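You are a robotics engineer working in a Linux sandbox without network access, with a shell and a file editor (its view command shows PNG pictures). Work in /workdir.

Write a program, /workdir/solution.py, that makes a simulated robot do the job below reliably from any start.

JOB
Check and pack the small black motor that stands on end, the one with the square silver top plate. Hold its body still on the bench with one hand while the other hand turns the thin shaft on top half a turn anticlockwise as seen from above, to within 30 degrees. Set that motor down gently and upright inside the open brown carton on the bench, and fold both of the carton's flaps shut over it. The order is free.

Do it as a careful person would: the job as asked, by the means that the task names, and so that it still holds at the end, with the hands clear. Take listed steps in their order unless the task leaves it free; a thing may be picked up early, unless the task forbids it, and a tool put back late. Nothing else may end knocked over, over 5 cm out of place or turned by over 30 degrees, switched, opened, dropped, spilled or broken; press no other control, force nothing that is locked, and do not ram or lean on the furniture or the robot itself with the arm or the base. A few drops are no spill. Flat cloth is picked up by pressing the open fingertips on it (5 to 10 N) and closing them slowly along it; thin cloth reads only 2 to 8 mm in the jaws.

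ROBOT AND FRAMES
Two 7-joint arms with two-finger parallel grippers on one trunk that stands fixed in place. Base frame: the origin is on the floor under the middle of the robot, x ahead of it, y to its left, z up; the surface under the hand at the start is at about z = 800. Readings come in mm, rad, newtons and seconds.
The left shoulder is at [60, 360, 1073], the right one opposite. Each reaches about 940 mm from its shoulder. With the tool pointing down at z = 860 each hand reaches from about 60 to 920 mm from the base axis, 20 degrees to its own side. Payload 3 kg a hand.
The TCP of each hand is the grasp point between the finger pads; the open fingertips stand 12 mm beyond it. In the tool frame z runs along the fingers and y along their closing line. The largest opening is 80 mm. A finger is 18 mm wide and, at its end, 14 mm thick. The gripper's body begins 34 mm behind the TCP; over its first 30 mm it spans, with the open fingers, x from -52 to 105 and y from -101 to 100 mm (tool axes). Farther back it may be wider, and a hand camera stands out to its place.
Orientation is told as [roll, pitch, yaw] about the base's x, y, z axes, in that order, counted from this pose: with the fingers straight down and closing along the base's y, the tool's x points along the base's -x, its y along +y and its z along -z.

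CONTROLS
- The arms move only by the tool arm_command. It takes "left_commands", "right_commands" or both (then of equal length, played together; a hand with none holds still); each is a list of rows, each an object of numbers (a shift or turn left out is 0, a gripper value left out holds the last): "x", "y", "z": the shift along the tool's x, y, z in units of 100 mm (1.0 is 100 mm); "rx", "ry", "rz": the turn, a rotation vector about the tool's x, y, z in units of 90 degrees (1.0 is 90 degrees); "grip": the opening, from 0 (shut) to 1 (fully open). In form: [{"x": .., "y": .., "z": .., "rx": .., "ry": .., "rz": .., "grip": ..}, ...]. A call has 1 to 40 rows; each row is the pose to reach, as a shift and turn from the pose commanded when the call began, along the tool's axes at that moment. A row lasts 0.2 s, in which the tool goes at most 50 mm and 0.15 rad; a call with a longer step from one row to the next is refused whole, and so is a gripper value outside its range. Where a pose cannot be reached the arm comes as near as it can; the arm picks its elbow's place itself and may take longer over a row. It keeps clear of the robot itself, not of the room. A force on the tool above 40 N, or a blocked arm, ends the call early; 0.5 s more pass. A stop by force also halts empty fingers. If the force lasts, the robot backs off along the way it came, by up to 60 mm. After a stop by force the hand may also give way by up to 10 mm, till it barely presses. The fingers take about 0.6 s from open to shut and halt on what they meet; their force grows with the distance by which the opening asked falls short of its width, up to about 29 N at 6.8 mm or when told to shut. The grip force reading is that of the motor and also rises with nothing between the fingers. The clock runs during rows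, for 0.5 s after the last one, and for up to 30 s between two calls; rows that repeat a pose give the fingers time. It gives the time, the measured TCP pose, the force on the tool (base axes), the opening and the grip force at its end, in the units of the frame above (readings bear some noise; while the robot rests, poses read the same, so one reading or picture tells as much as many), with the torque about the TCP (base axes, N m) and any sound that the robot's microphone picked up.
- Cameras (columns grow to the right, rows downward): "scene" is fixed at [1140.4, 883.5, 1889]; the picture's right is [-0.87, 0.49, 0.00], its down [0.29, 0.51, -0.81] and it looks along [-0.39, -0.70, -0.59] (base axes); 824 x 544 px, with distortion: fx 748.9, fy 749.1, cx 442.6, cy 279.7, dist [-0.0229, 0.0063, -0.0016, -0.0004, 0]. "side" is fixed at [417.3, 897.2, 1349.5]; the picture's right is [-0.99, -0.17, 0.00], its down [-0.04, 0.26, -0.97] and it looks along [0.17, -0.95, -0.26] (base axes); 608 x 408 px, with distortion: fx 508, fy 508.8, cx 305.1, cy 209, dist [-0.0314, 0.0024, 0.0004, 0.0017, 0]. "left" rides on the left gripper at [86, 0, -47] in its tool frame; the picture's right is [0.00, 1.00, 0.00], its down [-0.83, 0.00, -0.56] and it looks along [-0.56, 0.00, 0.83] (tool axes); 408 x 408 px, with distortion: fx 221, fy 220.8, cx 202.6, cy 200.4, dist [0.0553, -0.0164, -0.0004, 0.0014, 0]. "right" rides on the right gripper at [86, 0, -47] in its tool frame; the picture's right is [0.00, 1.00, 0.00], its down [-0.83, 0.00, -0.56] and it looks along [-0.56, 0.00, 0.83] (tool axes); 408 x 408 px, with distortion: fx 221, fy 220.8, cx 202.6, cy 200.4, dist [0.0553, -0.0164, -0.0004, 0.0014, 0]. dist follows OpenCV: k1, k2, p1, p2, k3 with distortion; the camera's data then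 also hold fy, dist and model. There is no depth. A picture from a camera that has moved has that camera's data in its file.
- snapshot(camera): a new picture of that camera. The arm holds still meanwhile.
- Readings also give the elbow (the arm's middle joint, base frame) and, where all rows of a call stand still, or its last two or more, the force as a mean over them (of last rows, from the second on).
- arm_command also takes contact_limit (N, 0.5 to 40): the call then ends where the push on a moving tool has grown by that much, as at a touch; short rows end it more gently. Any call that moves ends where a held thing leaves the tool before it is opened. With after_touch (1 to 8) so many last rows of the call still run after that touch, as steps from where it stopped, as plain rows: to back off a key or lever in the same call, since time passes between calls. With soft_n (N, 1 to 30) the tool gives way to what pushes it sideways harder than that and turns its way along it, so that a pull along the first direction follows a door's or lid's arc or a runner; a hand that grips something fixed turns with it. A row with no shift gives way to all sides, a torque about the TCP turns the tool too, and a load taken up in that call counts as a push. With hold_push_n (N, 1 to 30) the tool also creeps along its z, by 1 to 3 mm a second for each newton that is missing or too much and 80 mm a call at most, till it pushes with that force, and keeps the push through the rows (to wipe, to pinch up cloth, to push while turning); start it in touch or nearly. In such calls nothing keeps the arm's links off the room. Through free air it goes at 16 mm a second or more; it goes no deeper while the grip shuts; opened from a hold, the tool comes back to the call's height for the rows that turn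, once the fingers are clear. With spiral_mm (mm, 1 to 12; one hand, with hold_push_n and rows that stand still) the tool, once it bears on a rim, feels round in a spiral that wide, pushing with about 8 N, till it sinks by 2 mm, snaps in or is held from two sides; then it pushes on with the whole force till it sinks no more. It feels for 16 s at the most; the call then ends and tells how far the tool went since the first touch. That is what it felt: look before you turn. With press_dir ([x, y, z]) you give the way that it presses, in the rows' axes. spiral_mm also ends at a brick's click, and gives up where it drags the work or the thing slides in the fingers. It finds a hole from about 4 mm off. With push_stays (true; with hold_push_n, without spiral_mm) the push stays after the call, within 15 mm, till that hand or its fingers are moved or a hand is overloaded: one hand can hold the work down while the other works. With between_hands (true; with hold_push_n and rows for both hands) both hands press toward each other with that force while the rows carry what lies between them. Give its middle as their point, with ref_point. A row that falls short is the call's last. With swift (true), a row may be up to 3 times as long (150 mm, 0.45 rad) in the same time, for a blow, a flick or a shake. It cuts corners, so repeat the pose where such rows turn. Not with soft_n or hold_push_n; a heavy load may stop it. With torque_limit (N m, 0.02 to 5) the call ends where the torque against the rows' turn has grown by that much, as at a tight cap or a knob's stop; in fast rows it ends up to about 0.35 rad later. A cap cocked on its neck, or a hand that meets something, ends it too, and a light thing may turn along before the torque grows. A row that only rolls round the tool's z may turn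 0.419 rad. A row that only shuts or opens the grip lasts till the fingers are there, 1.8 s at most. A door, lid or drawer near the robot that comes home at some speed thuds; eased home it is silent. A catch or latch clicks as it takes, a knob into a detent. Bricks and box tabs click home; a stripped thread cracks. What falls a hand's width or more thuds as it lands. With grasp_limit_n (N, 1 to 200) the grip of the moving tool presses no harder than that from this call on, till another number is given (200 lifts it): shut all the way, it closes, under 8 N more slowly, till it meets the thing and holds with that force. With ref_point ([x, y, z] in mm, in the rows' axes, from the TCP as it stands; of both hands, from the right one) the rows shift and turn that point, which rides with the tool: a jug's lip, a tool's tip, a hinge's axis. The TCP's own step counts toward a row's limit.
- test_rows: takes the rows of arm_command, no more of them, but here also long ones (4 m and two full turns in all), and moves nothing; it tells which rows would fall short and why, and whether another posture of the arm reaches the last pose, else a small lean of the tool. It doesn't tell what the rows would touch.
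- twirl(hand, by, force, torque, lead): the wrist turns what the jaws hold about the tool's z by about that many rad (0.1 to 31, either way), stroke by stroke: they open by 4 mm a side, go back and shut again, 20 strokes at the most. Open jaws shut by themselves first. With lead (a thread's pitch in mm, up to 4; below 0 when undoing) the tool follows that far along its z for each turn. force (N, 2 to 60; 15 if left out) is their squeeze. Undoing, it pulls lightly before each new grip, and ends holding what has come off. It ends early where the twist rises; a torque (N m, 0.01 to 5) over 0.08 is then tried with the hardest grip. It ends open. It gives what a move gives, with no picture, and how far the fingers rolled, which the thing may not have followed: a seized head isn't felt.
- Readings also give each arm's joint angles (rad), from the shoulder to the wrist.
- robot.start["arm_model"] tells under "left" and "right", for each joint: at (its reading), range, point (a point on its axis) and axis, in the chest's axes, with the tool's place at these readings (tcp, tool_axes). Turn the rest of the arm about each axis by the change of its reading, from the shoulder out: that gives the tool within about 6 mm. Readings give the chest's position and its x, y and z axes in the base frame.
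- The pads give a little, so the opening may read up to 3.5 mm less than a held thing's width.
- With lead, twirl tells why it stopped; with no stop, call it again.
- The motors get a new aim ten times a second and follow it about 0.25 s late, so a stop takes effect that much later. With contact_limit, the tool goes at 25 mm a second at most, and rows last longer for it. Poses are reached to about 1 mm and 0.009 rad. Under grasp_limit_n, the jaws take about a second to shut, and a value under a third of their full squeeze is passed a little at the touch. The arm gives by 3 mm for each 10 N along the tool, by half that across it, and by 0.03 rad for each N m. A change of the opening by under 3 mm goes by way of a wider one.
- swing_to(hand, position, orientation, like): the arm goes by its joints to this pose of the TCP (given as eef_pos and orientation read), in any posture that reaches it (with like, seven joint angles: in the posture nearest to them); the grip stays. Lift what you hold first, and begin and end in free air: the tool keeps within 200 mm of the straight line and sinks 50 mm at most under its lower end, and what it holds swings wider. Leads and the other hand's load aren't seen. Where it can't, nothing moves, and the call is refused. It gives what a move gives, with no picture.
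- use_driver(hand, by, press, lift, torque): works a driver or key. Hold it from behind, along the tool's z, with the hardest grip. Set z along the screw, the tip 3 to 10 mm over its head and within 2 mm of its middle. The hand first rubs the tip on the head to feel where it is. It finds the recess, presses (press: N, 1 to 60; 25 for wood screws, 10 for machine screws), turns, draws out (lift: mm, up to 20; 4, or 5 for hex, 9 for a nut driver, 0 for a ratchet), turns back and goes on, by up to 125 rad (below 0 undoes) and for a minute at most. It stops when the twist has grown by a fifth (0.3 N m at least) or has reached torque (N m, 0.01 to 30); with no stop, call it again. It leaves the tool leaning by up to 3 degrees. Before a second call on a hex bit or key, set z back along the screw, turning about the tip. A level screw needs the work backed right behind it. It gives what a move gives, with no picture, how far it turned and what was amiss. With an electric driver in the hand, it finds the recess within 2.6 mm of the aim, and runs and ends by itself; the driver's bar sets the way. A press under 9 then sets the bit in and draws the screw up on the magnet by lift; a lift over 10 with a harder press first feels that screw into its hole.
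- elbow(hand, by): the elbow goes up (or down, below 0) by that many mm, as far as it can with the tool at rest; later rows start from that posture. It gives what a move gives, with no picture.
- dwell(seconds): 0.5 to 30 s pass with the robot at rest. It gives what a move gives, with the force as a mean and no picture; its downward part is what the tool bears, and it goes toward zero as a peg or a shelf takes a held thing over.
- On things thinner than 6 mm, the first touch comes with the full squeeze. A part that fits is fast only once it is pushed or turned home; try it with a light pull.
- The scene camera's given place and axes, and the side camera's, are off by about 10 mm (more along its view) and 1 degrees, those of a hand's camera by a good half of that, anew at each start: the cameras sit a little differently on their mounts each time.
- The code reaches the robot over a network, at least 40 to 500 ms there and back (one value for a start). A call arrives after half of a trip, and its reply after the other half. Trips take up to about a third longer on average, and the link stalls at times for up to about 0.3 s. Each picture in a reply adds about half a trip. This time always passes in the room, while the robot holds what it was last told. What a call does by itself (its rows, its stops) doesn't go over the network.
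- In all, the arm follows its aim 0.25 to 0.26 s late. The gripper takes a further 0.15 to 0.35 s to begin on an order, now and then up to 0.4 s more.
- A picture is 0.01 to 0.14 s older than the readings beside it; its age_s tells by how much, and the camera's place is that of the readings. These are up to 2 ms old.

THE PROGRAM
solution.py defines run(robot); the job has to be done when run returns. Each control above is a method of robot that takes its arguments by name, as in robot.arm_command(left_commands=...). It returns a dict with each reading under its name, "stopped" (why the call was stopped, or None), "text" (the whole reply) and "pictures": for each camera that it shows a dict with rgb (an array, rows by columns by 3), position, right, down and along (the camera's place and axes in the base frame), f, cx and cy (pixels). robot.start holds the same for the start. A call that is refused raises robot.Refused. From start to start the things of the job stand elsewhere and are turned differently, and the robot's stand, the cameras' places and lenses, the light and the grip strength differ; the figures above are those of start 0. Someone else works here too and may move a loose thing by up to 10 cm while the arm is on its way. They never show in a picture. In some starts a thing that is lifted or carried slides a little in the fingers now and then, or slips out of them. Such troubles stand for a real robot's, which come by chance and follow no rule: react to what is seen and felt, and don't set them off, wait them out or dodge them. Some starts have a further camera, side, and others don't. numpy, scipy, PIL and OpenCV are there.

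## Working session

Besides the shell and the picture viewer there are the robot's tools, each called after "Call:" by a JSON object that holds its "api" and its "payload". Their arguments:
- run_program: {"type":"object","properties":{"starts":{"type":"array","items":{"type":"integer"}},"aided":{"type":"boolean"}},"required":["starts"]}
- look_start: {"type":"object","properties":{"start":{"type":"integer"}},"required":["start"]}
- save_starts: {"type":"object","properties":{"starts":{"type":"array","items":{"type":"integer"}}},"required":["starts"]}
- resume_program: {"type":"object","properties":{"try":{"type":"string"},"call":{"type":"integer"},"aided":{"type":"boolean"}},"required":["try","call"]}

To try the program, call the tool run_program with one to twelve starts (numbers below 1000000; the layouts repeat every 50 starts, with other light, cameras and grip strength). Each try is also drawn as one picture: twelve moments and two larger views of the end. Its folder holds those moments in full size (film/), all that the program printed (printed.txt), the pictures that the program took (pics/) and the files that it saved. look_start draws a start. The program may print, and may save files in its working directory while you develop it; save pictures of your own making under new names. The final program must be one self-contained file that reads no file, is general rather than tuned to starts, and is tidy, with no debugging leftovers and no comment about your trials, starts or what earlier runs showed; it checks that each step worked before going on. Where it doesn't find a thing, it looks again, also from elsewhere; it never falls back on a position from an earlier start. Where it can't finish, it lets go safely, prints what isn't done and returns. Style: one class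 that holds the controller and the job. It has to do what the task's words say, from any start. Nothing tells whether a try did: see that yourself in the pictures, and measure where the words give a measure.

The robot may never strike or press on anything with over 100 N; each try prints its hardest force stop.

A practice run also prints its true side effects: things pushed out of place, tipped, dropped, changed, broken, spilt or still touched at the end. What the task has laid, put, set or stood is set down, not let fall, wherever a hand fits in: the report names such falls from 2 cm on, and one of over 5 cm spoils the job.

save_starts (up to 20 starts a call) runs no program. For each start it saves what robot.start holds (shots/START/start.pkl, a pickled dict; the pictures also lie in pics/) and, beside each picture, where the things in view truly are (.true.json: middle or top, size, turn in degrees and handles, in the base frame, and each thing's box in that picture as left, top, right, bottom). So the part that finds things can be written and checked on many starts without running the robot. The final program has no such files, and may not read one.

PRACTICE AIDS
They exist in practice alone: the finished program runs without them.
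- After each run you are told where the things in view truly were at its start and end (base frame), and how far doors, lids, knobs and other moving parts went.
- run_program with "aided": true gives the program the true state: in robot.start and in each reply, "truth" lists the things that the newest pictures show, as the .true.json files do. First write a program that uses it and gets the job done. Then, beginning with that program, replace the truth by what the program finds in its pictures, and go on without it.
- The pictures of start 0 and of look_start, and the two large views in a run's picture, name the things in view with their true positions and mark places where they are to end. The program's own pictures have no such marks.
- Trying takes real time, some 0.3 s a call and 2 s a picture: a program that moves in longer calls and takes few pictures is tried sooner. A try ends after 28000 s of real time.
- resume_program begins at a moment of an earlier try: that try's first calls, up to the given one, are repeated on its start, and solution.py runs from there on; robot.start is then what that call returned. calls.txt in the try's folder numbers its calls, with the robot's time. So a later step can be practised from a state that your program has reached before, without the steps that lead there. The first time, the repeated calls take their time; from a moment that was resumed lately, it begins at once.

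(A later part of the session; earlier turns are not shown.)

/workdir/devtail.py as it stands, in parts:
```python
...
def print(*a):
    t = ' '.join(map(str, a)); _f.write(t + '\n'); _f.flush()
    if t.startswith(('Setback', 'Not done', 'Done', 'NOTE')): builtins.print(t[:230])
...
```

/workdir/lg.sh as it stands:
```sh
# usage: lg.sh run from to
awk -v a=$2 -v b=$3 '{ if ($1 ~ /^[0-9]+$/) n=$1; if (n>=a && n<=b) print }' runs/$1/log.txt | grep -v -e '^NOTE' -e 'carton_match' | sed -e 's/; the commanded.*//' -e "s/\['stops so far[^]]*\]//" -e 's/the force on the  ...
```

Call:
{"api": "run_program", "payload": {"starts": [128,131,132,134,135,136,137,169,183,188,154,175], "aided": true}}

```text
start 128: the program ran to its end; ended at 424 s after 186 calls; force stops 0; side effects: none; picture: runs/025_start128/film.png
truly, at the start (base frame, mm): black motor middle [403.0, -278.0, 862.0], turned 93.0 degrees; black motor shaft middle [403.0, -278.0, 940.0], turned to 0.0 degrees (shut 0.0, open 360.0); open carton top [770.0, 80.0, 804.0], turned 78.0 degrees; open carton back flap middle [587.0, 119.0, 1066.0], turned to 120.1 degrees (shut 0.0, open 190.0); open carton front flap middle [905.0, 51.0, 1075.0], turned to 80.0 degrees (shut 0.0, open 190.0); brake motor middle [630.0, -346.0, 849.0], turned -3.0 degrees; brake motor middle [623.0, -238.0, 849.0], turned -1.0 degrees
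truly, at the end (base frame, mm): black motor middle [738.0, 20.0, 866.0], turned 25.0 degrees; black motor shaft middle [738.0, 20.0, 944.0], turned to 174.9 degrees (shut 0.0, open 360.0); open carton top [770.0, 80.0, 804.0], turned 78.0 degrees; open carton back flap middle [696.0, 96.0, 1002.0], turned to -0.0 degrees (shut 0.0, open 190.0); open carton front flap middle [844.0, 64.0, 1002.0], turned to -0.0 degrees (shut 0.0, open 190.0); brake motor middle [441.0, -420.0, 849.0], turned -180.0 degrees
truly, parts that move: black motor shaft turns from 0 (shut) to 360 (open) degrees: 0 at the start, -5.7 to 174.9 on the way, 174.9 at the end; open carton back flap turns from 0 (shut) to 190 (open) degrees: 120.1 at the start, -0 to 120.3 on the way, -0 at the end; open carton front flap turns from 0 (shut) to 190 (open) degrees: 80 at the start, -0 to 80 on the way, -0 at the end
Done: the shaft is turned, the motor stands in the carton and the flaps are shut.

start 131: the program ran to its end; ended at 505 s after 216 calls; force stops 0; side effects: none; picture: runs/025_start131/film.png
truly, at the start (base frame, mm): black motor middle [439.0, -287.0, 862.0], turned -31.0 degrees; black motor shaft middle [439.0, -287.0, 940.0], turned to 0.0 degrees (shut 0.0, open 360.0); open carton top [770.0, 80.0, 804.0], turned 78.0 degrees; open carton back flap middle [587.0, 119.0, 1066.0], turned to 120.1 degrees (shut 0.0, open 190.0); open carton front flap middle [905.0, 51.0, 1075.0], turned to 80.0 degrees (shut 0.0, open 190.0)
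truly, at the end (base frame, mm): black motor middle [734.0, 35.0, 866.0], turned 18.0 degrees; black motor shaft middle [734.0, 35.0, 944.0], turned to 178.9 degrees (shut 0.0, open 360.0); open carton top [770.0, 80.0, 804.0], turned 78.0 degrees; open carton back flap middle [696.0, 96.0, 1002.0], turned to -0.0 degrees (shut 0.0, open 190.0); open carton front flap middle [844.0, 64.0, 1002.0], turned to -0.0 degrees (shut 0.0, open 190.0); brake motor middle [441.0, -420.0, 849.0], turned -180.0 degrees
truly, parts that move: black motor shaft turns from 0 (shut) to 360 (open) degrees: 0 at the start, -0.7 to 179 on the way, 178.9 at the end; open carton back flap turns from 0 (shut) to 190 (open) degrees: 120.1 at the start, -0 to 120.3 on the way, -0 at the end; open carton front flap turns from 0 (shut) to 190 (open) degrees: 80 at the start, -0 to 80 on the way, -0 at the end
Setback: the right hand was stopped: stopped in row 17 (right hand): the force on the tool changed by as much as was asked; the commanded pose now lies on the row's line, as far along as the tool got.
Done: the shaft is turned, the motor stands in the carton and the flaps are shut.

start 132: the program ran to its end; ended at 533 s after 245 calls; force stops 0; side effects: none; picture: runs/025_start132/film.png
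truly, at the start (base frame, mm): black motor middle [471.0, -249.0, 862.0], turned -152.0 degrees; black motor shaft middle [471.0, -249.0, 940.0], turned to 0.0 degrees (shut 0.0, open 360.0); open carton top [820.0, -20.0, 804.0], turned 78.0 degrees; open carton back flap middle [637.0, 19.0, 1066.0], turned to 120.1 degrees (shut 0.0, open 190.0); open carton front flap middle [955.0, -49.0, 1075.0], turned to 80.0 degrees (shut 0.0, open 190.0)
truly, at the end (base frame, mm): black motor middle [767.0, -76.0, 866.0], turned -152.0 degrees; black motor shaft middle [767.0, -76.0, 944.0], turned to 180.2 degrees (shut 0.0, open 360.0); open carton back flap middle [746.0, -4.0, 1002.0], turned to -0.0 degrees (shut 0.0, open 190.0); open carton front flap middle [894.0, -36.0, 1002.0], turned to -0.0 degrees (shut 0.0, open 190.0)
truly, parts that move: black motor shaft turns from 0 (shut) to 360 (open) degrees: 0 at the start, -0.2 to 180.5 on the way, 180.2 at the end; open carton back flap turns from 0 (shut) to 190 (open) degrees: 120.1 at the start, -0 to 120.3 on the way, -0 at the end; open carton front flap turns from 0 (shut) to 190 (open) degrees: 80 at the start, -0 to 80 on the way, -0 at the end
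Done: the shaft is turned, the motor stands in the carton and the flaps are shut.

start 134: the program ran to its end; ended at 547 s after 260 calls; force stops 0; side effects: none; picture: runs/025_start134/film.png
truly, at the start (base frame, mm): black motor middle [418.0, -269.0, 862.0], turned -26.0 degrees; black motor shaft middle [418.0, -269.0, 940.0], turned to 0.0 degrees (shut 0.0, open 360.0); open carton top [720.0, -20.0, 804.0], turned 78.0 degrees; open carton back flap middle [537.0, 19.0, 1066.0], turned to 120.1 degrees (shut 0.0, open 190.0); open carton front flap middle [855.0, -49.0, 1075.0], turned to 80.0 degrees (shut 0.0, open 190.0)
truly, at the end (base frame, mm): black motor middle [727.0, -31.0, 866.0], turned 28.0 degrees; black motor shaft middle [727.0, -31.0, 944.0], turned to 181.4 degrees (shut 0.0, open 360.0); open carton top [720.0, -20.0, 804.0], turned 78.0 degrees; open carton back flap middle [646.0, -4.0, 1002.0], turned to -0.0 degrees (shut 0.0, open 190.0); open carton front flap middle [794.0, -36.0, 1002.0], turned to -0.0 degrees (shut 0.0, open 190.0)
truly, parts that move: black motor shaft turns from 0 (shut) to 360 (open) degrees: 0 at the start, 0 to 181.4 on the way, 181.4 at the end; open carton back flap turns from 0 (shut) to 190 (open) degrees: 120.1 at the start, -0 to 120.2 on the way, -0 at the end; open carton front flap turns from 0 (shut) to 190 (open) degrees: 80 at the start, -0 to 80 on the way, -0 at the end
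Done: the shaft is turned, the motor stands in the carton and the flaps are shut.

start 135: the program ran to its end; ended at 417 s after 187 calls; force stops 0; side effects: none; picture: runs/025_start135/film.png
truly, at the start (base frame, mm): black motor middle [389.0, -356.0, 862.0], turned 65.0 degrees; black motor shaft middle [389.0, -356.0, 940.0], turned to 0.0 degrees (shut 0.0, open 360.0); open carton top [770.0, -20.0, 804.0], turned 78.0 degrees; open carton back flap middle [587.0, 19.0, 1066.0], turned to 120.1 degrees (shut 0.0, open 190.0); open carton front flap middle [905.0, -49.0, 1075.0], turned to 80.0 degrees (shut 0.0, open 190.0)
truly, at the end (base frame, mm): black motor middle [751.0, -56.0, 866.0], turned 26.0 degrees; open carton back flap middle [696.0, -4.0, 1002.0], turned to -0.0 degrees (shut 0.0, open 190.0); open carton front flap middle [844.0, -36.0, 1002.0], turned to -0.0 degrees (shut 0.0, open 190.0)
truly, parts that move: black motor shaft turns from 0 (shut) to 360 (open) degrees: 0 at the start, 0 to 186 on the way, 186 at the end; open carton back flap turns from 0 (shut) to 190 (open) degrees: 120.1 at the start, -0 to 120.3 on the way, -0 at the end; open carton front flap turns from 0 (shut) to 190 (open) degrees: 80 at the start, -0 to 80 on the way, -0 at the end
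Done: the shaft is turned, the motor stands in the carton and the flaps are shut.

start 136: the program ran to its end; ended at 416 s after 186 calls; force stops 0; side effects: none; picture: runs/025_start136/film.png
truly, at the start (base frame, mm): black motor middle [445.0, -293.0, 862.0], turned -81.0 degrees; black motor shaft middle [445.0, -293.0, 940.0], turned to 0.0 degrees (shut 0.0, open 360.0); open carton top [770.0, 30.0, 804.0], turned 78.0 degrees; open carton back flap middle [587.0, 69.0, 1066.0], turned to 120.1 degrees (shut 0.0, open 190.0); open carton front flap middle [905.0, 1.0, 1075.0], turned to 80.0 degrees (shut 0.0, open 190.0); brake motor middle [623.0, -288.0, 849.0], turned -1.0 degrees
truly, at the end (base frame, mm): black motor middle [739.0, -10.0, 866.0], turned -59.0 degrees; black motor shaft middle [739.0, -10.0, 944.0], turned to 169.3 degrees (shut 0.0, open 360.0); open carton top [770.0, 30.0, 804.0], turned 78.0 degrees; open carton back flap middle [696.0, 46.0, 1002.0], turned to -0.0 degrees (shut 0.0, open 190.0); open carton front flap middle [844.0, 14.0, 1002.0], turned to -0.0 degrees (shut 0.0, open 190.0)
truly, parts that move: black motor shaft turns from 0 (shut) to 360 (open) degrees: 0 at the start, -10.4 to 169.3 on the way, 169.3 at the end; open carton back flap turns from 0 (shut) to 190 (open) degrees: 120.1 at the start, -0 to 120.3 on the way, -0 at the end; open carton front flap turns from 0 (shut) to 190 (open) degrees: 80 at the start, -0 to 80 on the way, -0 at the end
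Done: the shaft is turned, the motor stands in the carton and the flaps are shut.

start 137: the program ran to its end; ended at 554 s after 244 calls; force stops 0; side effects: none; picture: runs/025_start137/film.png
truly, at the start (base frame, mm): black motor middle [425.0, -150.0, 862.0], turned -79.0 degrees; black motor shaft middle [425.0, -150.0, 940.0], turned to 0.0 degrees (shut 0.0, open 360.0); open carton top [770.0, 80.0, 804.0], turned 78.0 degrees; open carton back flap middle [587.0, 119.0, 1066.0], turned to 120.1 degrees (shut 0.0, open 190.0); open carton front flap middle [905.0, 51.0, 1075.0], turned to 80.0 degrees (shut 0.0, open 190.0)
truly, at the end (base frame, mm): black motor middle [731.0, 40.0, 866.0], turned -61.0 degrees; black motor shaft middle [731.0, 40.0, 944.0], turned to 180.6 degrees (shut 0.0, open 360.0); open carton back flap middle [696.0, 96.0, 1002.0], turned to -0.0 degrees (shut 0.0, open 190.0); open carton front flap middle [844.0, 64.0, 1002.0], turned to -0.0 degrees (shut 0.0, open 190.0); brake motor middle [441.0, -420.0, 849.0], turned -180.0 degrees
truly, parts that move: black motor shaft turns from 0 (shut) to 360 (open) degrees: 0 at the start, 0 to 180.6 on the way, 180.6 at the end; open carton back flap turns from 0 (shut) to 190 (open) degrees: 120.1 at the start, -0 to 120.3 on the way, -0 at the end; open carton front flap turns from 0 (shut) to 190 (open) degrees: 80 at the start, -0 to 80 on the way, -0 at the end
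Done: the shaft is turned, the motor stands in the carton and the flaps are shut.

start 169: the program ran to its end; ended at 576 s after 277 calls; force stops 0; side effects: none; picture: runs/025_start169/film.png
truly, at the start (base frame, mm): black motor middle [505.0, -159.0, 862.0], turned -114.0 degrees; black motor shaft middle [505.0, -159.0, 940.0], turned to 0.0 degrees (shut 0.0, open 360.0); open carton top [770.0, 30.0, 804.0], turned 78.0 degrees; open carton back flap middle [587.0, 69.0, 1066.0], turned to 120.1 degrees (shut 0.0, open 190.0); open carton front flap middle [905.0, 1.0, 1075.0], turned to 80.0 degrees (shut 0.0, open 190.0); brake motor middle [623.0, -288.0, 849.0], turned -1.0 degrees
truly, at the end (base frame, mm): black motor middle [741.0, -21.0, 866.0], turned -163.0 degrees; black motor shaft middle [741.0, -21.0, 944.0], turned to 178.0 degrees (shut 0.0, open 360.0); open carton back flap middle [696.0, 46.0, 1002.0], turned to -0.0 degrees (shut 0.0, open 190.0); open carton front flap middle [844.0, 14.0, 1002.0], turned to -0.0 degrees (shut 0.0, open 190.0)
truly, parts that move: black motor shaft turns from 0 (shut) to 360 (open) degrees: 0 at the start, -0.3 to 178 on the way, 178 at the end; open carton back flap turns from 0 (shut) to 190 (open) degrees: 120.1 at the start, -0 to 120.2 on the way, -0 at the end; open carton front flap turns from 0 (shut) to 190 (open) degrees: 80 at the start, -0 to 80 on the way, -0 at the end
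Setback: the motor is no longer where it was seen.
Done: the shaft is turned, the motor stands in the carton and the flaps are shut.

start 183: the program ran to its end; ended at 395 s after 184 calls; force stops 0; side effects: none; picture: runs/025_start183/film.png
truly, at the start (base frame, mm): black motor middle [447.0, -397.0, 862.0], turned 35.0 degrees; black motor shaft middle [447.0, -397.0, 940.0], turned to 0.0 degrees (shut 0.0, open 360.0); open carton top [820.0, -20.0, 804.0], turned 78.0 degrees; open carton back flap middle [637.0, 19.0, 1066.0], turned to 120.1 degrees (shut 0.0, open 190.0); open carton front flap middle [955.0, -49.0, 1075.0], turned to 80.0 degrees (shut 0.0, open 190.0)
truly, at the end (base frame, mm): black motor middle [786.0, -71.0, 866.0], turned 109.0 degrees; black motor shaft middle [786.0, -71.0, 944.0], turned to 179.5 degrees (shut 0.0, open 360.0); open carton back flap middle [746.0, -4.0, 1002.0], turned to -0.0 degrees (shut 0.0, open 190.0); open carton front flap middle [894.0, -36.0, 1002.0], turned to -0.0 degrees (shut 0.0, open 190.0)
truly, parts that move: black motor shaft turns from 0 (shut) to 360 (open) degrees: 0 at the start, -0.1 to 179.5 on the way, 179.5 at the end; open carton back flap turns from 0 (shut) to 190 (open) degrees: 120.1 at the start, -0 to 120.3 on the way, -0 at the end; open carton front flap turns from 0 (shut) to 190 (open) degrees: 80 at the start, -0 to 80 on the way, -0 at the end
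Done: the shaft is turned, the motor stands in the carton and the flaps are shut.

start 188: the program ran to its end; ended at 585 s after 281 calls; force stops 0; side effects: none; picture: runs/025_start188/film.png
truly, at the start (base frame, mm): black motor middle [374.0, -130.0, 862.0], turned 63.0 degrees; black motor shaft middle [374.0, -130.0, 940.0], turned to 0.0 degrees (shut 0.0, open 360.0); open carton top [670.0, 130.0, 804.0], turned 78.0 degrees; open carton back flap middle [487.0, 169.0, 1066.0], turned to 120.1 degrees (shut 0.0, open 190.0); open carton front flap middle [805.0, 101.0, 1075.0], turned to 80.0 degrees (shut 0.0, open 190.0)
truly, at the end (base frame, mm): black motor middle [649.0, 115.0, 866.0], turned 121.0 degrees; black motor shaft middle [649.0, 115.0, 944.0], turned to 174.6 degrees (shut 0.0, open 360.0); open carton top [670.0, 130.0, 804.0], turned 78.0 degrees; open carton back flap middle [596.0, 146.0, 1002.0], turned to -0.0 degrees (shut 0.0, open 190.0); open carton front flap middle [744.0, 114.0, 1002.0], turned to -0.0 degrees (shut 0.0, open 190.0); brake motor middle [530.0, -296.0, 849.0], turned -3.0 degrees; brake motor middle [341.0, -370.0, 849.0], turned -180.0 degrees
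truly, parts that move: black motor shaft turns from 0 (shut) to 360 (open) degrees: 0 at the start, -3.9 to 174.6 on the way, 174.6 at the end; open carton back flap turns from 0 (shut) to 190 (open) degrees: 120.1 at the start, -0 to 120.2 on the way, -0 at the end; open carton front flap turns from 0 (shut) to 190 (open) degrees: 80 at the start, -0 to 80 on the way, -0 at the end
NOTE 156 ['stopped in row 9 (right hand): the held thing left the tool; the commanded pose is now the measured one']
Setback: the right hand was stopped: stopped in row 9 (right hand): the held thing left the tool; the commanded pose is now the measured one.
Done: the shaft is turned, the motor stands in the carton and the flaps are shut.

start 154: the program ran to its end; ended at 467 s after 219 calls; force stops 0; side effects: none; picture: runs/025_start154/film.png
truly, at the start (base frame, mm): black motor middle [487.0, -221.0, 862.0], turned 134.0 degrees; black motor shaft middle [487.0, -221.0, 940.0], turned to 0.0 degrees (shut 0.0, open 360.0); open carton top [820.0, 80.0, 804.0], turned 78.0 degrees; open carton back flap middle [637.0, 119.0, 1066.0], turned to 120.1 degrees (shut 0.0, open 190.0); open carton front flap middle [955.0, 51.0, 1075.0], turned to 80.0 degrees (shut 0.0, open 190.0)
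truly, at the end (base frame, mm): black motor middle [776.0, 17.0, 866.0], turned 103.0 degrees; black motor shaft middle [776.0, 17.0, 944.0], turned to 177.9 degrees (shut 0.0, open 360.0); open carton top [820.0, 80.0, 804.0], turned 78.0 degrees; open carton back flap middle [746.0, 96.0, 1002.0], turned to -0.0 degrees (shut 0.0, open 190.0); open carton front flap middle [894.0, 64.0, 1002.0], turned to -0.0 degrees (shut 0.0, open 190.0)
truly, parts that move: black motor shaft turns from 0 (shut) to 360 (open) degrees: 0 at the start, -0.9 to 178 on the way, 177.9 at the end; open carton back flap turns from 0 (shut) to 190 (open) degrees: 120.1 at the start, -0 to 120.2 on the way, -0 at the end; open carton front flap turns from 0 (shut) to 190 (open) degrees: 80 at the start, -0 to 80 on the way, -0 at the end
Setback: the motor is no longer where it was seen.
Done: the shaft is turned, the motor stands in the carton and the flaps are shut.

start 175: the program ran to its end; ended at 493 s after 239 calls; force stops 0; side effects: none; picture: runs/025_start175/film.png
truly, at the start (base frame, mm): black motor middle [472.0, -151.0, 862.0], turned 16.0 degrees; black motor shaft middle [472.0, -151.0, 940.0], turned to 0.0 degrees (shut 0.0, open 360.0); open carton top [770.0, 30.0, 804.0], turned 78.0 degrees; open carton back flap middle [587.0, 69.0, 1066.0], turned to 120.1 degrees (shut 0.0, open 190.0); open carton front flap middle [905.0, 1.0, 1075.0], turned to 80.0 degrees (shut 0.0, open 190.0); brake motor middle [441.0, 154.0, 849.0], turned 180.0 degrees
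truly, at the end (base frame, mm): black motor middle [742.0, -9.0, 866.0], turned 109.0 degrees; black motor shaft middle [742.0, -9.0, 944.0], turned to 171.4 degrees (shut 0.0, open 360.0); open carton back flap middle [696.0, 46.0, 1002.0], turned to -0.0 degrees (shut 0.0, open 190.0); open carton front flap middle [844.0, 14.0, 1002.0], turned to -0.0 degrees (shut 0.0, open 190.0)
truly, parts that move: black motor shaft turns from 0 (shut) to 360 (open) degrees: 0 at the start, -7.4 to 171.4 on the way, 171.4 at the end; open carton back flap turns from 0 (shut) to 190 (open) degrees: 120.1 at the start, -0 to 120.2 on the way, -0 at the end; open carton front flap turns from 0 (shut) to 190 (open) degrees: 80 at the start, -0 to 80 on the way, -0 at the end
Done: the shaft is turned, the motor stands in the carton and the flaps are shut.
```

```bash
cd /workdir && for r in 025_start188; do echo == $r; grep -n -B5 -A8 '^Setback' runs/$r/log.txt | grep -v -e 'NOTE' -e carton_match | sed -e 's/; the commanded.*//' -e "s/\['stops so far[^]]*\]//" -e 's/, / /g' -e 's/arm_c //' -e 's/q \[[^]]*\]//' | cut -c1-200; done; echo; echo "sounds:"; grep -h -o 'heard: [a-z ,]*' runs/02[145]_*/log.txt | sort | uniq -c; echo "largest force readings:"; python3 - <<'E'
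import re,glob,numpy as np
out=[]
for f in sorted(glob.glob('runs/02[145]_*/log.txt')):
    m=max((np.linalg.norm(eval(x[1])),l[:70]) for l in open(f) for x in [re.search(r' F (\[[^\]]*\])',l)] if x)
    out.append((round(m[0],1),f[5:17],m[1]))
for o in sorted(out)[-4:]: print(o)
E
```

```text
== 025_start188
226-153 r 307.7 [345.7 -136.0 922.1] [0.002 -0.157 1.112] F [-0.5 2.4 0.3] T [0.0 0.03 -0.01] gap 66.0   
227-154 r 309.7 [345.4 -136.3 935.3] [0.004 -0.155 1.11] F [0.4 -0.7 -11.9] T [0.0 -0.03 -0.02] gap 66.0   
228-155 dwell [-0.22 0.21 -0.13] [0.01 0.09 -11.77] [0.01 -0.02 0.02] 
229-156 r 313.1 [345.8 -136.5 1068.9] [-0.006 -0.166 1.112] F [-0.8 0.6 0.4] T [-0.05 -0.06 -0.02] gap 0.0   ['stopped in row 9 (right hand): the held thing left the tool
231:Setback: the right hand was stopped: stopped in row 9 (right hand): the held thing left the tool
232-157 r 314.1 [346.3 -136.7 1067.6] [0.002 -0.163 1.11] F [0.0 0.6 0.2] T [-0.01 -0.01 0.04] gap 0.0   
233-158 r 316.4 [344.5 -136.3 1222.6] [-0.002 -0.155 1.108] F [0.3 0.8 0.2] T [0.04 0.01 0.02] gap 0.0   
234-159 r 318.1 [344.5 -136.3 1222.5] [-0.002 -0.155 1.11] F [-0.2 -0.7 -0.8] T [-0.02 0.02 0.02] gap 80.1   
235-160 swing r 321.3 [400.0 -249.7 1329.9] [-0.002 0.594 -3.14] F [0.4 1.0 -0.3] T [-0.01 -0.04 0.01] gap 80.1   
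236-161 dwell [0.13 0.25 0.06] [-0.09 -0.11 0.1] [-0.03 0.02 -0.04] 
237-162 snap 32 [346.0 -134.0 862.0] 64.0 [670.0 130.0 804.0] 78.0
238-163 r 325.5 [690.9 -41.9 1371.5] [-0.001 0.593 3.142] F [-0.1 1.0 -0.2] T [-0.01 -0.01 0.03] gap 80.1   
239-164 dwell [-0.04 -0.38 0.0] [-0.1 -0.03 0.06] [-0.03 0.02 0.01] 

sounds:
     16 heard: thud
largest force readings:
(np.float64(12.8), '025_start128', '101 arm_c r 234.1 [665.8, 10.2, 1151.9] [0.0, -0.312, 2.005] F [-0.2, ')
(np.float64(12.9), '024_start126', '98 arm_c r 218.1 [509.9, -192.4, 1152.6] [-0.002, -0.223, 2.0] F [0.8,')
(np.float64(12.9), '025_start132', '164 arm_c r 355.0 [766.5, -74.7, 954.0] [-0.006, -0.37, 2.071] F [-0.2')
(np.float64(13.5), '025_start134', '170 arm_c r 363.6 [730.2, -35.3, 944.6] [0.0, -0.049, 2.061] F [-0.5, ')
```

```bash
cd /workdir && sed -n 588,725p main.py; grep -n -i -e 'truth' -e 'open(' -e 'pickle' -e 'trial' -e 'start [0-9]' main.py
```

```text
            raise RuntimeError("the carton is no longer where it was seen")

    # ------------------------------------------------------------ planning

    def stock_distance(self, points):
        cells = np.round((points[..., :2] - MAP_MIDDLE[:2] + MAP_HALF) / MAP_STEP).astype(int)
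        cells = cells.clip(0, len(self.stock) - 1)
        return np.hypot(self.stock[cells[..., 0], cells[..., 1]], np.maximum(points[..., 2] - STOCK_TOP, 0))

    def margins(self, hand, routes, postures, carton=None, load=False):
        """The first posture of each route, and all its margins in mm: of the balls, the joints and the reach."""
        arm, other = self.arms[hand], "left" if hand == "right" else "right"
        poses = np.array([routes[0], *in_steps(routes, 45, 20)])
        trace = [inverse(arm, poses[0], postures, 25)]
        for pose in poses[1:]:
            trace.append(inverse(arm, pose, trace[-1][0], 4))
        joints, misses = map(np.array, zip(*trace))
        middles, radii = arm_balls(arm, joints)
        if load:
            middles = np.concatenate([middles, poses[..., None, :3] + LOAD_BALLS[:, :1] * Z_AXIS], -2)
            radii = np.r_[radii, LOAD_BALLS[:, 1]]
        robot, robot_radii = arm_balls(self.arms[other], self.joints(other))
        shoulders = [each["point"][0] + each["chest"] - drop * Z_AXIS
                     for each in self.arms.values() for drop in (0, 100, 200)]
        robot, robot_radii = np.r_[robot, shoulders], np.r_[robot_radii, [85] * len(shoulders)]
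        from_robot = (cdist(middles.reshape(-1, 3), robot) - robot_radii).min(1).reshape(middles.shape[:-1])
        room = np.min([carton_distance(self.carton if carton is None else carton, middles),
                       self.stock_distance(middles), from_robot - 15], 0)
        low, high = arm["range"].T
        low = np.r_[low[:3], 0.7, low[4:]]
        travel = 250 * np.minimum(joints - low, high - joints) - 5
        reach = WANTED_CLEARANCE - 15 * misses[..., None]
        return joints[0], np.concatenate([room - radii, travel, reach], -1).min(0)

    def plan(self, hand, build, ranges, **options):
        """The clearest (route, posture) that build(numbers) gives; None if none is clear.

        Each number is searched in its range: (first guess, spread, least, most).
        """
        guess, spread, least, most = np.array(ranges, float).T
        best = (np.inf,)
        for _ in range(8):
            numbers = np.clip(guess + spread * self.random.standard_normal((100, len(guess))), least, most)
            route, postures = build(*numbers.T)
            routes = np.array(np.broadcast_arrays(*route))
            postures, margins = self.margins(hand, routes, postures, **options)
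            costs = (np.maximum(WANTED_CLEARANCE - margins, 0) ** 3).sum(1)
            good = np.argsort(costs)[:15]
            if costs[good[0]] < best[0]:
                best = costs[good[0]], margins[good[0]], routes[:, good[0]], postures[good[0]]
            guess, spread = numbers[good].mean(0), 0.4 * spread + 0.7 * numbers[good].std(0)
        return best[2:] if best[1].min() > 0 else None

    def room_for_turn(self, places):
        """The right hand's least margin on the way down to a shaft at each place, round and up again."""
        route = [stack(*places.T, z, yaw, 0)
                 for z, yaw in ((HOVER, -55), (SHAFT_GRIP, -55), (SHAFT_GRIP, 170), (HOVER, 170))]
        return self.margins("right", np.array(route), top_posture(route[0][:, 3]))[1].min(1)

    def roomy_place(self, elbow_room):
        """The nearest other place on the bench with room to turn the shaft and so much room round the motor."""
        places = grid([*self.motor[:2], BENCH], 220, 12).reshape(-1, 3)
        places = places[(past_edge(self.edge, places) > 55) & (self.stock_distance(places) > elbow_room)
                        & (carton_distance(self.carton, places) > 100), :2]
        places = places[np.linalg.norm(places - self.motor[:2], axis=1) > 25]
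        if len(places):
            places = places[self.room_for_turn(places) > 25]
        if not len(places):
            raise RuntimeError("the bench has no free place for the motor")
        return places[np.linalg.norm(places - self.motor[:2], axis=1).argmin()]

    def side_plan(self, place):
        """The left hand's route to the body, and on with it to a place and out."""
        def build(heading, swivel, back):
            def at(middle, short, z):
                turn = np.radians(heading)
                return stack(middle[0] - short * np.cos(turn), middle[1] - short * np.sin(turn), z, heading + 180, 80)
            route = [at(self.motor, back, HOVER), at(self.motor, 80, BODY_GRIP + 10), at(self.motor, 6, BODY_GRIP),
                     at(place, 6, BODY_GRIP), at(place, 80, BODY_GRIP + 10), at(place, back, HOVER)]
            return route, SIDE_POSTURE + stack(-swivel, 0, swivel, 0, 0, 0, 0)

        return self.plan("left", build, [(-35, 15, -80, 10), (0, 0.4, -1, 1), (130, 40, 80, 220)])

    def top_route(self, heading, lean):
        """The right hand's way down to the two flats of the plate that face the heading best."""
        yaw = self.motor[2] + 90 * np.round((heading - self.motor[2]) / 90)
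        return [stack(*self.motor[:2], z, yaw, lean) for z in (HOVER, PLATE_GRIP + 90, PLATE_GRIP)]

    def top_plan(self, place):
        """The right hand's route to the plate, and on with it to a place and out."""
        def build(heading, swivel):
            route = self.top_route(heading, 0)
            yaw = route[0][:, 3]
            route += [stack(*place, z, yaw, 0) for z in (PLATE_GRIP, PLATE_GRIP + 90, HOVER)]
            return route, top_posture(yaw, swivel)

        return self.plan("right", build, [(45, 60, -45, 135), (0, 0.3, -1, 1)])

    def packing_plan(self):
        """The right hand's route to the plate, round the back flap's end and down into the carton."""
        def build(heading, lean, swivel, yaw, passing, entry_across, entry_along, across, along):
            route = self.top_route(heading, lean)
            yaw = yaw + self.carton[2]
            route += [stack(*self.motor[:2], CARRY, route[0][:, 3], lean),
                      stack(*from_carton(self.carton, passing, -HALF_LENGTH - 140), CARRY, yaw, lean),
                      stack(*from_carton(self.carton, entry_across, entry_along), CARRY, yaw, lean),
                      stack(*from_carton(self.carton, across, along), PLATE_GRIP + CARD + 30, yaw, lean),
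                      stack(*from_carton(self.carton, across, along), PLATE_GRIP + CARD, yaw, lean)]
            return route, top_posture(route[0][:, 3], swivel)

        ranges = [(90, 60, -45, 150), (-16, 6, -22, 0), (0, 0.4, -1, 1), (110, 20, 60, 150), (-100, 40, -200, 0),
                  (-60, 30, -120, 60), (-80, 30, -150, 60), (-20, 20, -70, 70), (-70, 30, -130, 60)]
        return self.plan("right", build, ranges, load=True)

    def folding_plan(self, flap):
        """The shut fingers' route behind a flap's edge, near its right end, and round the hinge."""
        side, start = (-1, 1)[flap], max(self.carton[3 + flap], 30)

        def build(heading, first_lean, last_lean, swivel):
            def at(angle, off):
                radius, turn = FLAP - np.interp(angle, (40, 80), (26, 8)), np.radians(angle)
                across = side * (HALF_WIDTH - radius * np.cos(turn) + off * np.sin(turn))
                z = RIM + radius * np.sin(turn) + off * np.cos(turn)
                lean = last_lean + (first_lean - last_lean) * min(angle / 80, 1)
                x, y = from_carton(self.carton, across, 35 - HALF_LENGTH)
                return stack(x, y, z, self.carton[2] + 180 + heading, lean)
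            behind = at(start, 27 if side > 0 else 45)
            before = behind - np.pad(70 * tool_axes(behind)[..., 2], ((0, 0), (0, 2)))
            route = [at_height(before, HOVER), before, behind] + [at(angle, 15) for angle in np.linspace(start, 6, 10)]
            return route + [at(0, 15)], top_posture(behind[:, 3], swivel)

        shut = self.carton.copy()
        shut[3 + flap] = -90
        ranges = [(0, 6, 0, 20), (42, 6, 35, 58), (22, 3, 15, 26), (0, 0.3, -1, 1)]
        return self.plan("right", build, ranges, carton=shut)

    # ------------------------------------------------------------ the job
```

```bash
cd /workdir && grep -h 'heard: thud' runs/02[145]_*/log.txt | grep -v '^NOTE' | sed -e 's/q \[[^]]*\]//' -e 's/, / /g' | cut -c1-150; cp main.py solution.py && python3 -c "import solution; print('imports', solution.run)" && md5sum main.py solution.py
```

```text
179 arm_c r 399.9 [606.0 -35.1 1018.7] [0.003 0.29 2.924] F [-0.7 -0.2 0.2] T [-0.04 0.0 0.0] gap 0.2  4 ['heard: thud' "stopped in row 14 (right hand
98 arm_c r 243.7 [542.7 -292.5 1150.6] [0.005 -0.382 1.785] F [-0.1 -0.6 -0.6] T [0.05 0.09 0.04] gap 0.0   ['heard: thud' 'stopped in row 8 (right ha
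189 arm_c r 484.2 [703.9 -134.5 1018.8] [-0.002 0.281 2.928] F [-0.9 -0.1 -0.5] T [-0.04 0.02 -0.02] gap 0.0  4 ['heard: thud' "stopped in row 13 (rig
183 arm_c r 458.9 [754.7 -84.6 1018.8] [-0.007 0.29 2.925] F [0.1 0.4 0.8] T [0.0 0.02 -0.03] gap 0.0  4 ['heard: thud' "stopped in row 15 (right hand
169 arm_c r 408.3 [763.2 -147.2 1018.8] [-0.002 0.286 2.929] F [-0.8 -1.4 0.3] T [-0.04 -0.02 0.0] gap 0.3  4 ['heard: thud' "stopped in row 14 (right
149 arm_c r 372.1 [705.0 -85.6 1018.8] [-0.002 0.288 2.934] F [0.1 0.1 0.6] T [0.02 -0.03 0.0] gap 0.0  4 ['heard: thud' "stopped in row 13 (right han
207 arm_c r 440.2 [760.0 -95.8 1018.9] [-0.003 0.286 2.932] F [0.4 0.5 -0.1] T [0.0 0.0 0.02] gap 0.0  4 ['heard: thud' "stopped in row 15 (right hand
151 arm_c r 354.0 [703.4 -135.8 1018.6] [0.0 0.284 2.929] F [0.0 -0.7 0.1] T [0.01 0.01 0.0] gap 0.0  4 ['heard: thud' "stopped in row 15 (right hand)
173 arm_c r 408.3 [760.5 -149.3 1018.9] [0.002 0.284 2.932] F [0.2 -0.7 -0.1] T [0.01 0.0 0.0] gap 0.3  4 ['heard: thud' "stopped in row 15 (right han
152 arm_c r 361.1 [655.3 -134.9 1018.7] [0.002 0.29 2.934] F [0.2 -0.7 1.0] T [0.01 0.0 -0.02] gap 0.0  4 ['heard: thud' "stopped in row 16 (right han
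247 arm_c r 525.3 [713.1 -196.0 1018.9] [-0.002 0.288 2.936] F [0.3 0.1 0.1] T [-0.02 0.02 0.02] gap 0.0  4 ['heard: thud' "stopped in row 15 (right h
152 arm_c r 342.1 [703.0 -184.0 1018.8] [0.004 0.286 2.936] F [0.7 -1.1 1.4] T [0.02 0.01 0.01] gap 0.0  4 ['heard: thud' "stopped in row 15 (right ha
151 arm_c r 340.7 [706.0 -134.7 1019.1] [0.0 0.29 2.936] F [0.4 1.0 1.5] T [0.0 -0.03 0.0] gap 0.3  4 ['heard: thud' "stopped in row 14 (right hand): 
184 arm_c r 394.7 [756.3 -83.7 1018.8] [0.002 0.283 2.925] F [0.1 -0.4 1.0] T [0.0 -0.01 0.02] gap 0.0  4 ['heard: thud' "stopped in row 15 (right han
171 arm_c r 373.4 [812.1 -195.1 1018.8] [0.002 0.279 2.931] F [0.1 0.3 0.0] T [0.03 0.01 0.0] gap 0.3  4 ['heard: thud' "stopped in row 16 (right hand
imports <function run at 0x7f4c544f0680>
d84306d76d177aefcf262dfd73bd0a59  main.py
d84306d76d177aefcf262dfd73bd0a59  solution.py
```

Call:
{"api": "run_program", "payload": {"starts": [40,41,42,43,44,45,46,47,48,49]}}

```text
start 40: the program ran to its end; ended at 461 s after 221 calls; force stops 0; side effects: none; picture: runs/026_start40/film.png
truly, at the start (base frame, mm): black motor middle [435.0, -245.0, 862.0], turned 180.0 degrees; black motor shaft middle [435.0, -245.0, 940.0], turned to 0.0 degrees (shut 0.0, open 360.0); open carton top [720.0, 80.0, 804.0], turned 78.0 degrees; open carton back flap middle [537.0, 119.0, 1066.0], turned to 120.1 degrees (shut 0.0, open 190.0); open carton front flap middle [855.0, 51.0, 1075.0], turned to 80.0 degrees (shut 0.0, open 190.0)
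truly, at the end (base frame, mm): black motor middle [703.0, 54.0, 866.0], turned -175.0 degrees; black motor shaft middle [703.0, 54.0, 944.0], turned to 191.7 degrees (shut 0.0, open 360.0); open carton top [720.0, 80.0, 804.0], turned 78.0 degrees; open carton back flap middle [646.0, 96.0, 1002.0], turned to -0.0 degrees (shut 0.0, open 190.0); open carton front flap middle [794.0, 64.0, 1002.0], turned to -0.0 degrees (shut 0.0, open 190.0); brake motor middle [391.0, -420.0, 849.0], turned -180.0 degrees
truly, parts that move: black motor shaft turns from 0 (shut) to 360 (open) degrees: 0 at the start, 0 to 191.7 on the way, 191.7 at the end; open carton back flap turns from 0 (shut) to 190 (open) degrees: 120.1 at the start, -0 to 120.3 on the way, -0 at the end; open carton front flap turns from 0 (shut) to 190 (open) degrees: 80 at the start, -0 to 80 on the way, -0 at the end
Setback: the motor is not between the fingers.
Done: the shaft is turned, the motor stands in the carton and the flaps are shut.

start 41: the program ran to its end; ended at 433 s after 182 calls; force stops 0; side effects: none; picture: runs/026_start41/film.png
truly, at the start (base frame, mm): black motor middle [439.0, -295.0, 862.0], turned -115.0 degrees; black motor shaft middle [439.0, -295.0, 940.0], turned to 0.0 degrees (shut 0.0, open 360.0); open carton top [770.0, -20.0, 804.0], turned 78.0 degrees; open carton back flap middle [587.0, 19.0, 1066.0], turned to 120.1 degrees (shut 0.0, open 190.0); open carton front flap middle [905.0, -49.0, 1075.0], turned to 80.0 degrees (shut 0.0, open 190.0); brake motor middle [626.0, 310.0, 849.0], turned 2.0 degrees
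truly, at the end (base frame, mm): black motor middle [746.0, -37.0, 866.0], turned -61.0 degrees; black motor shaft middle [746.0, -37.0, 944.0], turned to 179.4 degrees (shut 0.0, open 360.0); open carton top [770.0, -20.0, 804.0], turned 78.0 degrees; open carton back flap middle [696.0, -4.0, 1002.0], turned to -0.0 degrees (shut 0.0, open 190.0); open carton front flap middle [844.0, -36.0, 1002.0], turned to -0.0 degrees (shut 0.0, open 190.0)
truly, parts that move: black motor shaft turns from 0 (shut) to 360 (open) degrees: 0 at the start, 0 to 179.8 on the way, 179.4 at the end; open carton back flap turns from 0 (shut) to 190 (open) degrees: 120.1 at the start, -0 to 120.3 on the way, -0 at the end; open carton front flap turns from 0 (shut) to 190 (open) degrees: 80 at the start, -0 to 80 on the way, -0 at the end
Done: the shaft is turned, the motor stands in the carton and the flaps are shut.

start 42: the program ran to its end; ended at 518 s after 239 calls; force stops 0; side effects: none; picture: runs/026_start42/film.png
truly, at the start (base frame, mm): black motor middle [373.0, -192.0, 862.0], turned 120.0 degrees; black motor shaft middle [373.0, -192.0, 940.0], turned to 0.0 degrees (shut 0.0, open 360.0); open carton top [720.0, 30.0, 804.0], turned 78.0 degrees; open carton back flap middle [537.0, 69.0, 1066.0], turned to 120.1 degrees (shut 0.0, open 190.0); open carton front flap middle [855.0, 1.0, 1075.0], turned to 80.0 degrees (shut 0.0, open 190.0); brake motor middle [573.0, -288.0, 849.0], turned -1.0 degrees
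truly, at the end (base frame, mm): black motor middle [697.0, 30.0, 866.0], turned 136.0 degrees; black motor shaft middle [697.0, 30.0, 944.0], turned to 180.6 degrees (shut 0.0, open 360.0); open carton top [720.0, 30.0, 804.0], turned 78.0 degrees; open carton back flap middle [646.0, 46.0, 1002.0], turned to -0.0 degrees (shut 0.0, open 190.0); open carton front flap middle [794.0, 14.0, 1002.0], turned to -0.0 degrees (shut 0.0, open 190.0)
truly, parts that move: black motor shaft turns from 0 (shut) to 360 (open) degrees: 0 at the start, 0 to 180.6 on the way, 180.6 at the end; open carton back flap turns from 0 (shut) to 190 (open) degrees: 120.1 at the start, -0 to 120.2 on the way, -0 at the end; open carton front flap turns from 0 (shut) to 190 (open) degrees: 80 at the start, -0 to 80 on the way, -0 at the end
Done: the shaft is turned, the motor stands in the carton and the flaps are shut.

start 43: the program ran to its end; ended at 506 s after 245 calls; force stops 0; side effects: none; picture: runs/026_start43/film.png
truly, at the start (base frame, mm): black motor middle [566.0, -94.0, 862.0], turned 72.0 degrees; black motor shaft middle [566.0, -94.0, 940.0], turned to 0.0 degrees (shut 0.0, open 360.0); open carton top [820.0, 80.0, 804.0], turned 78.0 degrees; open carton back flap middle [637.0, 119.0, 1066.0], turned to 120.1 degrees (shut 0.0, open 190.0); open carton front flap middle [955.0, 51.0, 1075.0], turned to 80.0 degrees (shut 0.0, open 190.0); brake motor middle [491.0, 204.0, 849.0], turned 180.0 degrees
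truly, at the end (base frame, mm): black motor middle [771.0, 15.0, 866.0], turned -162.0 degrees; black motor shaft middle [771.0, 15.0, 944.0], turned to 166.2 degrees (shut 0.0, open 360.0); open carton back flap middle [746.0, 96.0, 1002.0], turned to -0.0 degrees (shut 0.0, open 190.0); open carton front flap middle [894.0, 64.0, 1002.0], turned to -0.0 degrees (shut 0.0, open 190.0)
truly, parts that move: black motor shaft turns from 0 (shut) to 360 (open) degrees: 0 at the start, -0.9 to 166.2 on the way, 166.2 at the end; open carton back flap turns from 0 (shut) to 190 (open) degrees: 120.1 at the start, -0 to 120.2 on the way, -0 at the end; open carton front flap turns from 0 (shut) to 190 (open) degrees: 80 at the start, -0 to 80 on the way, -0 at the end
Done: the shaft is turned, the motor stands in the carton and the flaps are shut.

start 44: the program ran to its end; ended at 481 s after 216 calls; force stops 0; side effects: none; picture: runs/026_start44/film.png
truly, at the start (base frame, mm): black motor middle [481.0, -410.0, 862.0], turned 6.0 degrees; black motor shaft middle [481.0, -410.0, 940.0], turned to 0.0 degrees (shut 0.0, open 360.0); open carton top [770.0, -20.0, 804.0], turned 78.0 degrees; open carton back flap middle [587.0, 19.0, 1066.0], turned to 120.1 degrees (shut 0.0, open 190.0); open carton front flap middle [905.0, -49.0, 1075.0], turned to 80.0 degrees (shut 0.0, open 190.0)
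truly, at the end (base frame, mm): black motor middle [746.0, -59.0, 866.0], turned 107.0 degrees; black motor shaft middle [746.0, -59.0, 944.0], turned to 179.8 degrees (shut 0.0, open 360.0); open carton top [770.0, -20.0, 804.0], turned 78.0 degrees; open carton back flap middle [696.0, -4.0, 1002.0], turned to -0.0 degrees (shut 0.0, open 190.0); open carton front flap middle [844.0, -36.0, 1002.0], turned to -0.0 degrees (shut 0.0, open 190.0)
truly, parts that move: black motor shaft turns from 0 (shut) to 360 (open) degrees: 0 at the start, -0.2 to 179.9 on the way, 179.8 at the end; open carton back flap turns from 0 (shut) to 190 (open) degrees: 120.1 at the start, -0 to 120.3 on the way, -0 at the end; open carton front flap turns from 0 (shut) to 190 (open) degrees: 80 at the start, -0 to 80 on the way, -0 at the end
Setback: the right hand was stopped: stopped in row 12 (right hand): the force on the tool changed by as much as was asked; the commanded pose now lies on the row's line, as far along as the tool got.
Done: the shaft is turned, the motor stands in the carton and the flaps are shut.

start 45: the program ran to its end; ended at 392 s after 183 calls; force stops 0; side effects: none; picture: runs/026_start45/film.png
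truly, at the start (base frame, mm): black motor middle [379.0, -238.0, 862.0], turned 177.0 degrees; black motor shaft middle [379.0, -238.0, 940.0], turned to 0.0 degrees (shut 0.0, open 360.0); open carton top [770.0, -20.0, 804.0], turned 78.0 degrees; open carton back flap middle [587.0, 19.0, 1066.0], turned to 120.1 degrees (shut 0.0, open 190.0); open carton front flap middle [905.0, -49.0, 1075.0], turned to 80.0 degrees (shut 0.0, open 190.0)
truly, at the end (base frame, mm): black motor middle [754.0, -66.0, 866.0], turned -155.0 degrees; black motor shaft middle [754.0, -66.0, 944.0], turned to 184.7 degrees (shut 0.0, open 360.0); open carton back flap middle [696.0, -4.0, 1002.0], turned to -0.0 degrees (shut 0.0, open 190.0); open carton front flap middle [844.0, -36.0, 1002.0], turned to -0.0 degrees (shut 0.0, open 190.0)
truly, parts that move: black motor shaft turns from 0 (shut) to 360 (open) degrees: 0 at the start, 0 to 184.7 on the way, 184.7 at the end; open carton back flap turns from 0 (shut) to 190 (open) degrees: 120.1 at the start, -0 to 120.2 on the way, -0 at the end; open carton front flap turns from 0 (shut) to 190 (open) degrees: 80 at the start, -0 to 80 on the way, -0 at the end
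Done: the shaft is turned, the motor stands in the carton and the flaps are shut.

start 46: the program ran to its end; ended at 546 s after 222 calls; force stops 0; side effects: none; picture: runs/026_start46/film.png
truly, at the start (base frame, mm): black motor middle [405.0, -254.0, 862.0], turned 7.0 degrees; black motor shaft middle [405.0, -254.0, 940.0], turned to -0.0 degrees (shut 0.0, open 360.0); open carton top [770.0, 30.0, 804.0], turned 78.0 degrees; open carton back flap middle [587.0, 69.0, 1066.0], turned to 120.1 degrees (shut 0.0, open 190.0); open carton front flap middle [905.0, 1.0, 1075.0], turned to 80.0 degrees (shut 0.0, open 190.0)
truly, at the end (base frame, mm): black motor middle [744.0, -26.0, 866.0], turned -63.0 degrees; black motor shaft middle [744.0, -26.0, 944.0], turned to 174.0 degrees (shut 0.0, open 360.0); open carton top [770.0, 30.0, 804.0], turned 78.0 degrees; open carton back flap middle [696.0, 46.0, 1002.0], turned to -0.0 degrees (shut 0.0, open 190.0); open carton front flap middle [844.0, 14.0, 1002.0], turned to -0.0 degrees (shut 0.0, open 190.0)
truly, parts that move: black motor shaft turns from 0 (shut) to 360 (open) degrees: -0 at the start, -0.1 to 174 on the way, 174 at the end; open carton back flap turns from 0 (shut) to 190 (open) degrees: 120.1 at the start, -0 to 120.3 on the way, -0 at the end; open carton front flap turns from 0 (shut) to 190 (open) degrees: 80 at the start, -0 to 80 on the way, -0 at the end
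Setback: the motor is not between the fingers.
Done: the shaft is turned, the motor stands in the carton and the flaps are shut.

start 47: the program ran to its end; ended at 545 s after 241 calls; force stops 0; side effects: none; picture: runs/026_start47/film.png
truly, at the start (base frame, mm): black motor middle [431.0, -182.0, 862.0], turned -157.0 degrees; black motor shaft middle [431.0, -182.0, 940.0], turned to 0.0 degrees (shut 0.0, open 360.0); open carton top [720.0, 30.0, 804.0], turned 78.0 degrees; open carton back flap middle [537.0, 69.0, 1066.0], turned to 120.1 degrees (shut 0.0, open 190.0); open carton front flap middle [855.0, 1.0, 1075.0], turned to 80.0 degrees (shut 0.0, open 190.0); brake motor middle [573.0, -288.0, 849.0], turned -1.0 degrees
truly, at the end (base frame, mm): black motor middle [699.0, 32.0, 866.0], turned -144.0 degrees; black motor shaft middle [699.0, 32.0, 944.0], turned to 177.7 degrees (shut 0.0, open 360.0); open carton back flap middle [646.0, 46.0, 1002.0], turned to -0.0 degrees (shut 0.0, open 190.0); open carton front flap middle [794.0, 14.0, 1002.0], turned to -0.0 degrees (shut 0.0, open 190.0)
truly, parts that move: black motor shaft turns from 0 (shut) to 360 (open) degrees: 0 at the start, -0.2 to 177.8 on the way, 177.7 at the end; open carton back flap turns from 0 (shut) to 190 (open) degrees: 120.1 at the start, -0 to 120.3 on the way, -0 at the end; open carton front flap turns from 0 (shut) to 190 (open) degrees: 80 at the start, -0 to 80 on the way, -0 at the end
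Done: the shaft is turned, the motor stands in the carton and the flaps are shut.

start 48: the program ran to its end; ended at 393 s after 185 calls; force stops 0; side effects: none; picture: runs/026_start48/film.png
truly, at the start (base frame, mm): black motor middle [519.0, -230.0, 862.0], turned -117.0 degrees; black motor shaft middle [519.0, -230.0, 940.0], turned to 0.0 degrees (shut 0.0, open 360.0); open carton top [820.0, 80.0, 804.0], turned 78.0 degrees; open carton back flap middle [637.0, 119.0, 1066.0], turned to 120.1 degrees (shut 0.0, open 190.0); open carton front flap middle [955.0, 51.0, 1075.0], turned to 80.0 degrees (shut 0.0, open 190.0); brake motor middle [490.0, 308.0, 849.0], turned 178.0 degrees
truly, at the end (base frame, mm): black motor middle [778.0, 12.0, 866.0], turned -170.0 degrees; black motor shaft middle [778.0, 12.0, 944.0], turned to 171.0 degrees (shut 0.0, open 360.0); open carton back flap middle [746.0, 96.0, 1002.0], turned to -0.0 degrees (shut 0.0, open 190.0); open carton front flap middle [894.0, 64.0, 1002.0], turned to -0.0 degrees (shut 0.0, open 190.0)
truly, parts that move: black motor shaft turns from 0 (shut) to 360 (open) degrees: 0 at the start, -0.2 to 171 on the way, 171 at the end; open carton back flap turns from 0 (shut) to 190 (open) degrees: 120.1 at the start, -0 to 120.2 on the way, -0 at the end; open carton front flap turns from 0 (shut) to 190 (open) degrees: 80 at the start, -0 to 80 on the way, -0 at the end
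Done: the shaft is turned, the motor stands in the carton and the flaps are shut.

start 49: the program ran to its end; ended at 488 s after 220 calls; force stops 0; side effects: none; picture: runs/026_start49/film.png
truly, at the start (base frame, mm): black motor middle [392.0, -183.0, 862.0], turned 173.0 degrees; black motor shaft middle [392.0, -183.0, 940.0], turned to 0.0 degrees (shut 0.0, open 360.0); open carton top [770.0, 30.0, 804.0], turned 78.0 degrees; open carton back flap middle [587.0, 69.0, 1066.0], turned to 120.1 degrees (shut 0.0, open 190.0); open carton front flap middle [905.0, 1.0, 1075.0], turned to 80.0 degrees (shut 0.0, open 190.0)
truly, at the end (base frame, mm): black motor middle [752.0, 7.0, 866.0], turned -165.0 degrees; black motor shaft middle [752.0, 7.0, 944.0], turned to 175.0 degrees (shut 0.0, open 360.0); open carton top [770.0, 30.0, 804.0], turned 78.0 degrees; open carton back flap middle [696.0, 46.0, 1002.0], turned to -0.0 degrees (shut 0.0, open 190.0); open carton front flap middle [844.0, 14.0, 1002.0], turned to -0.0 degrees (shut 0.0, open 190.0)
truly, parts that move: black motor shaft turns from 0 (shut) to 360 (open) degrees: 0 at the start, -4 to 175 on the way, 175 at the end; open carton back flap turns from 0 (shut) to 190 (open) degrees: 120.1 at the start, -0 to 120.2 on the way, -0 at the end; open carton front flap turns from 0 (shut) to 190 (open) degrees: 80 at the start, -0 to 80 on the way, -0 at the end
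Setback: the motor is no longer where it was seen.
Done: the shaft is turned, the motor stands in the carton and the flaps are shut.
```

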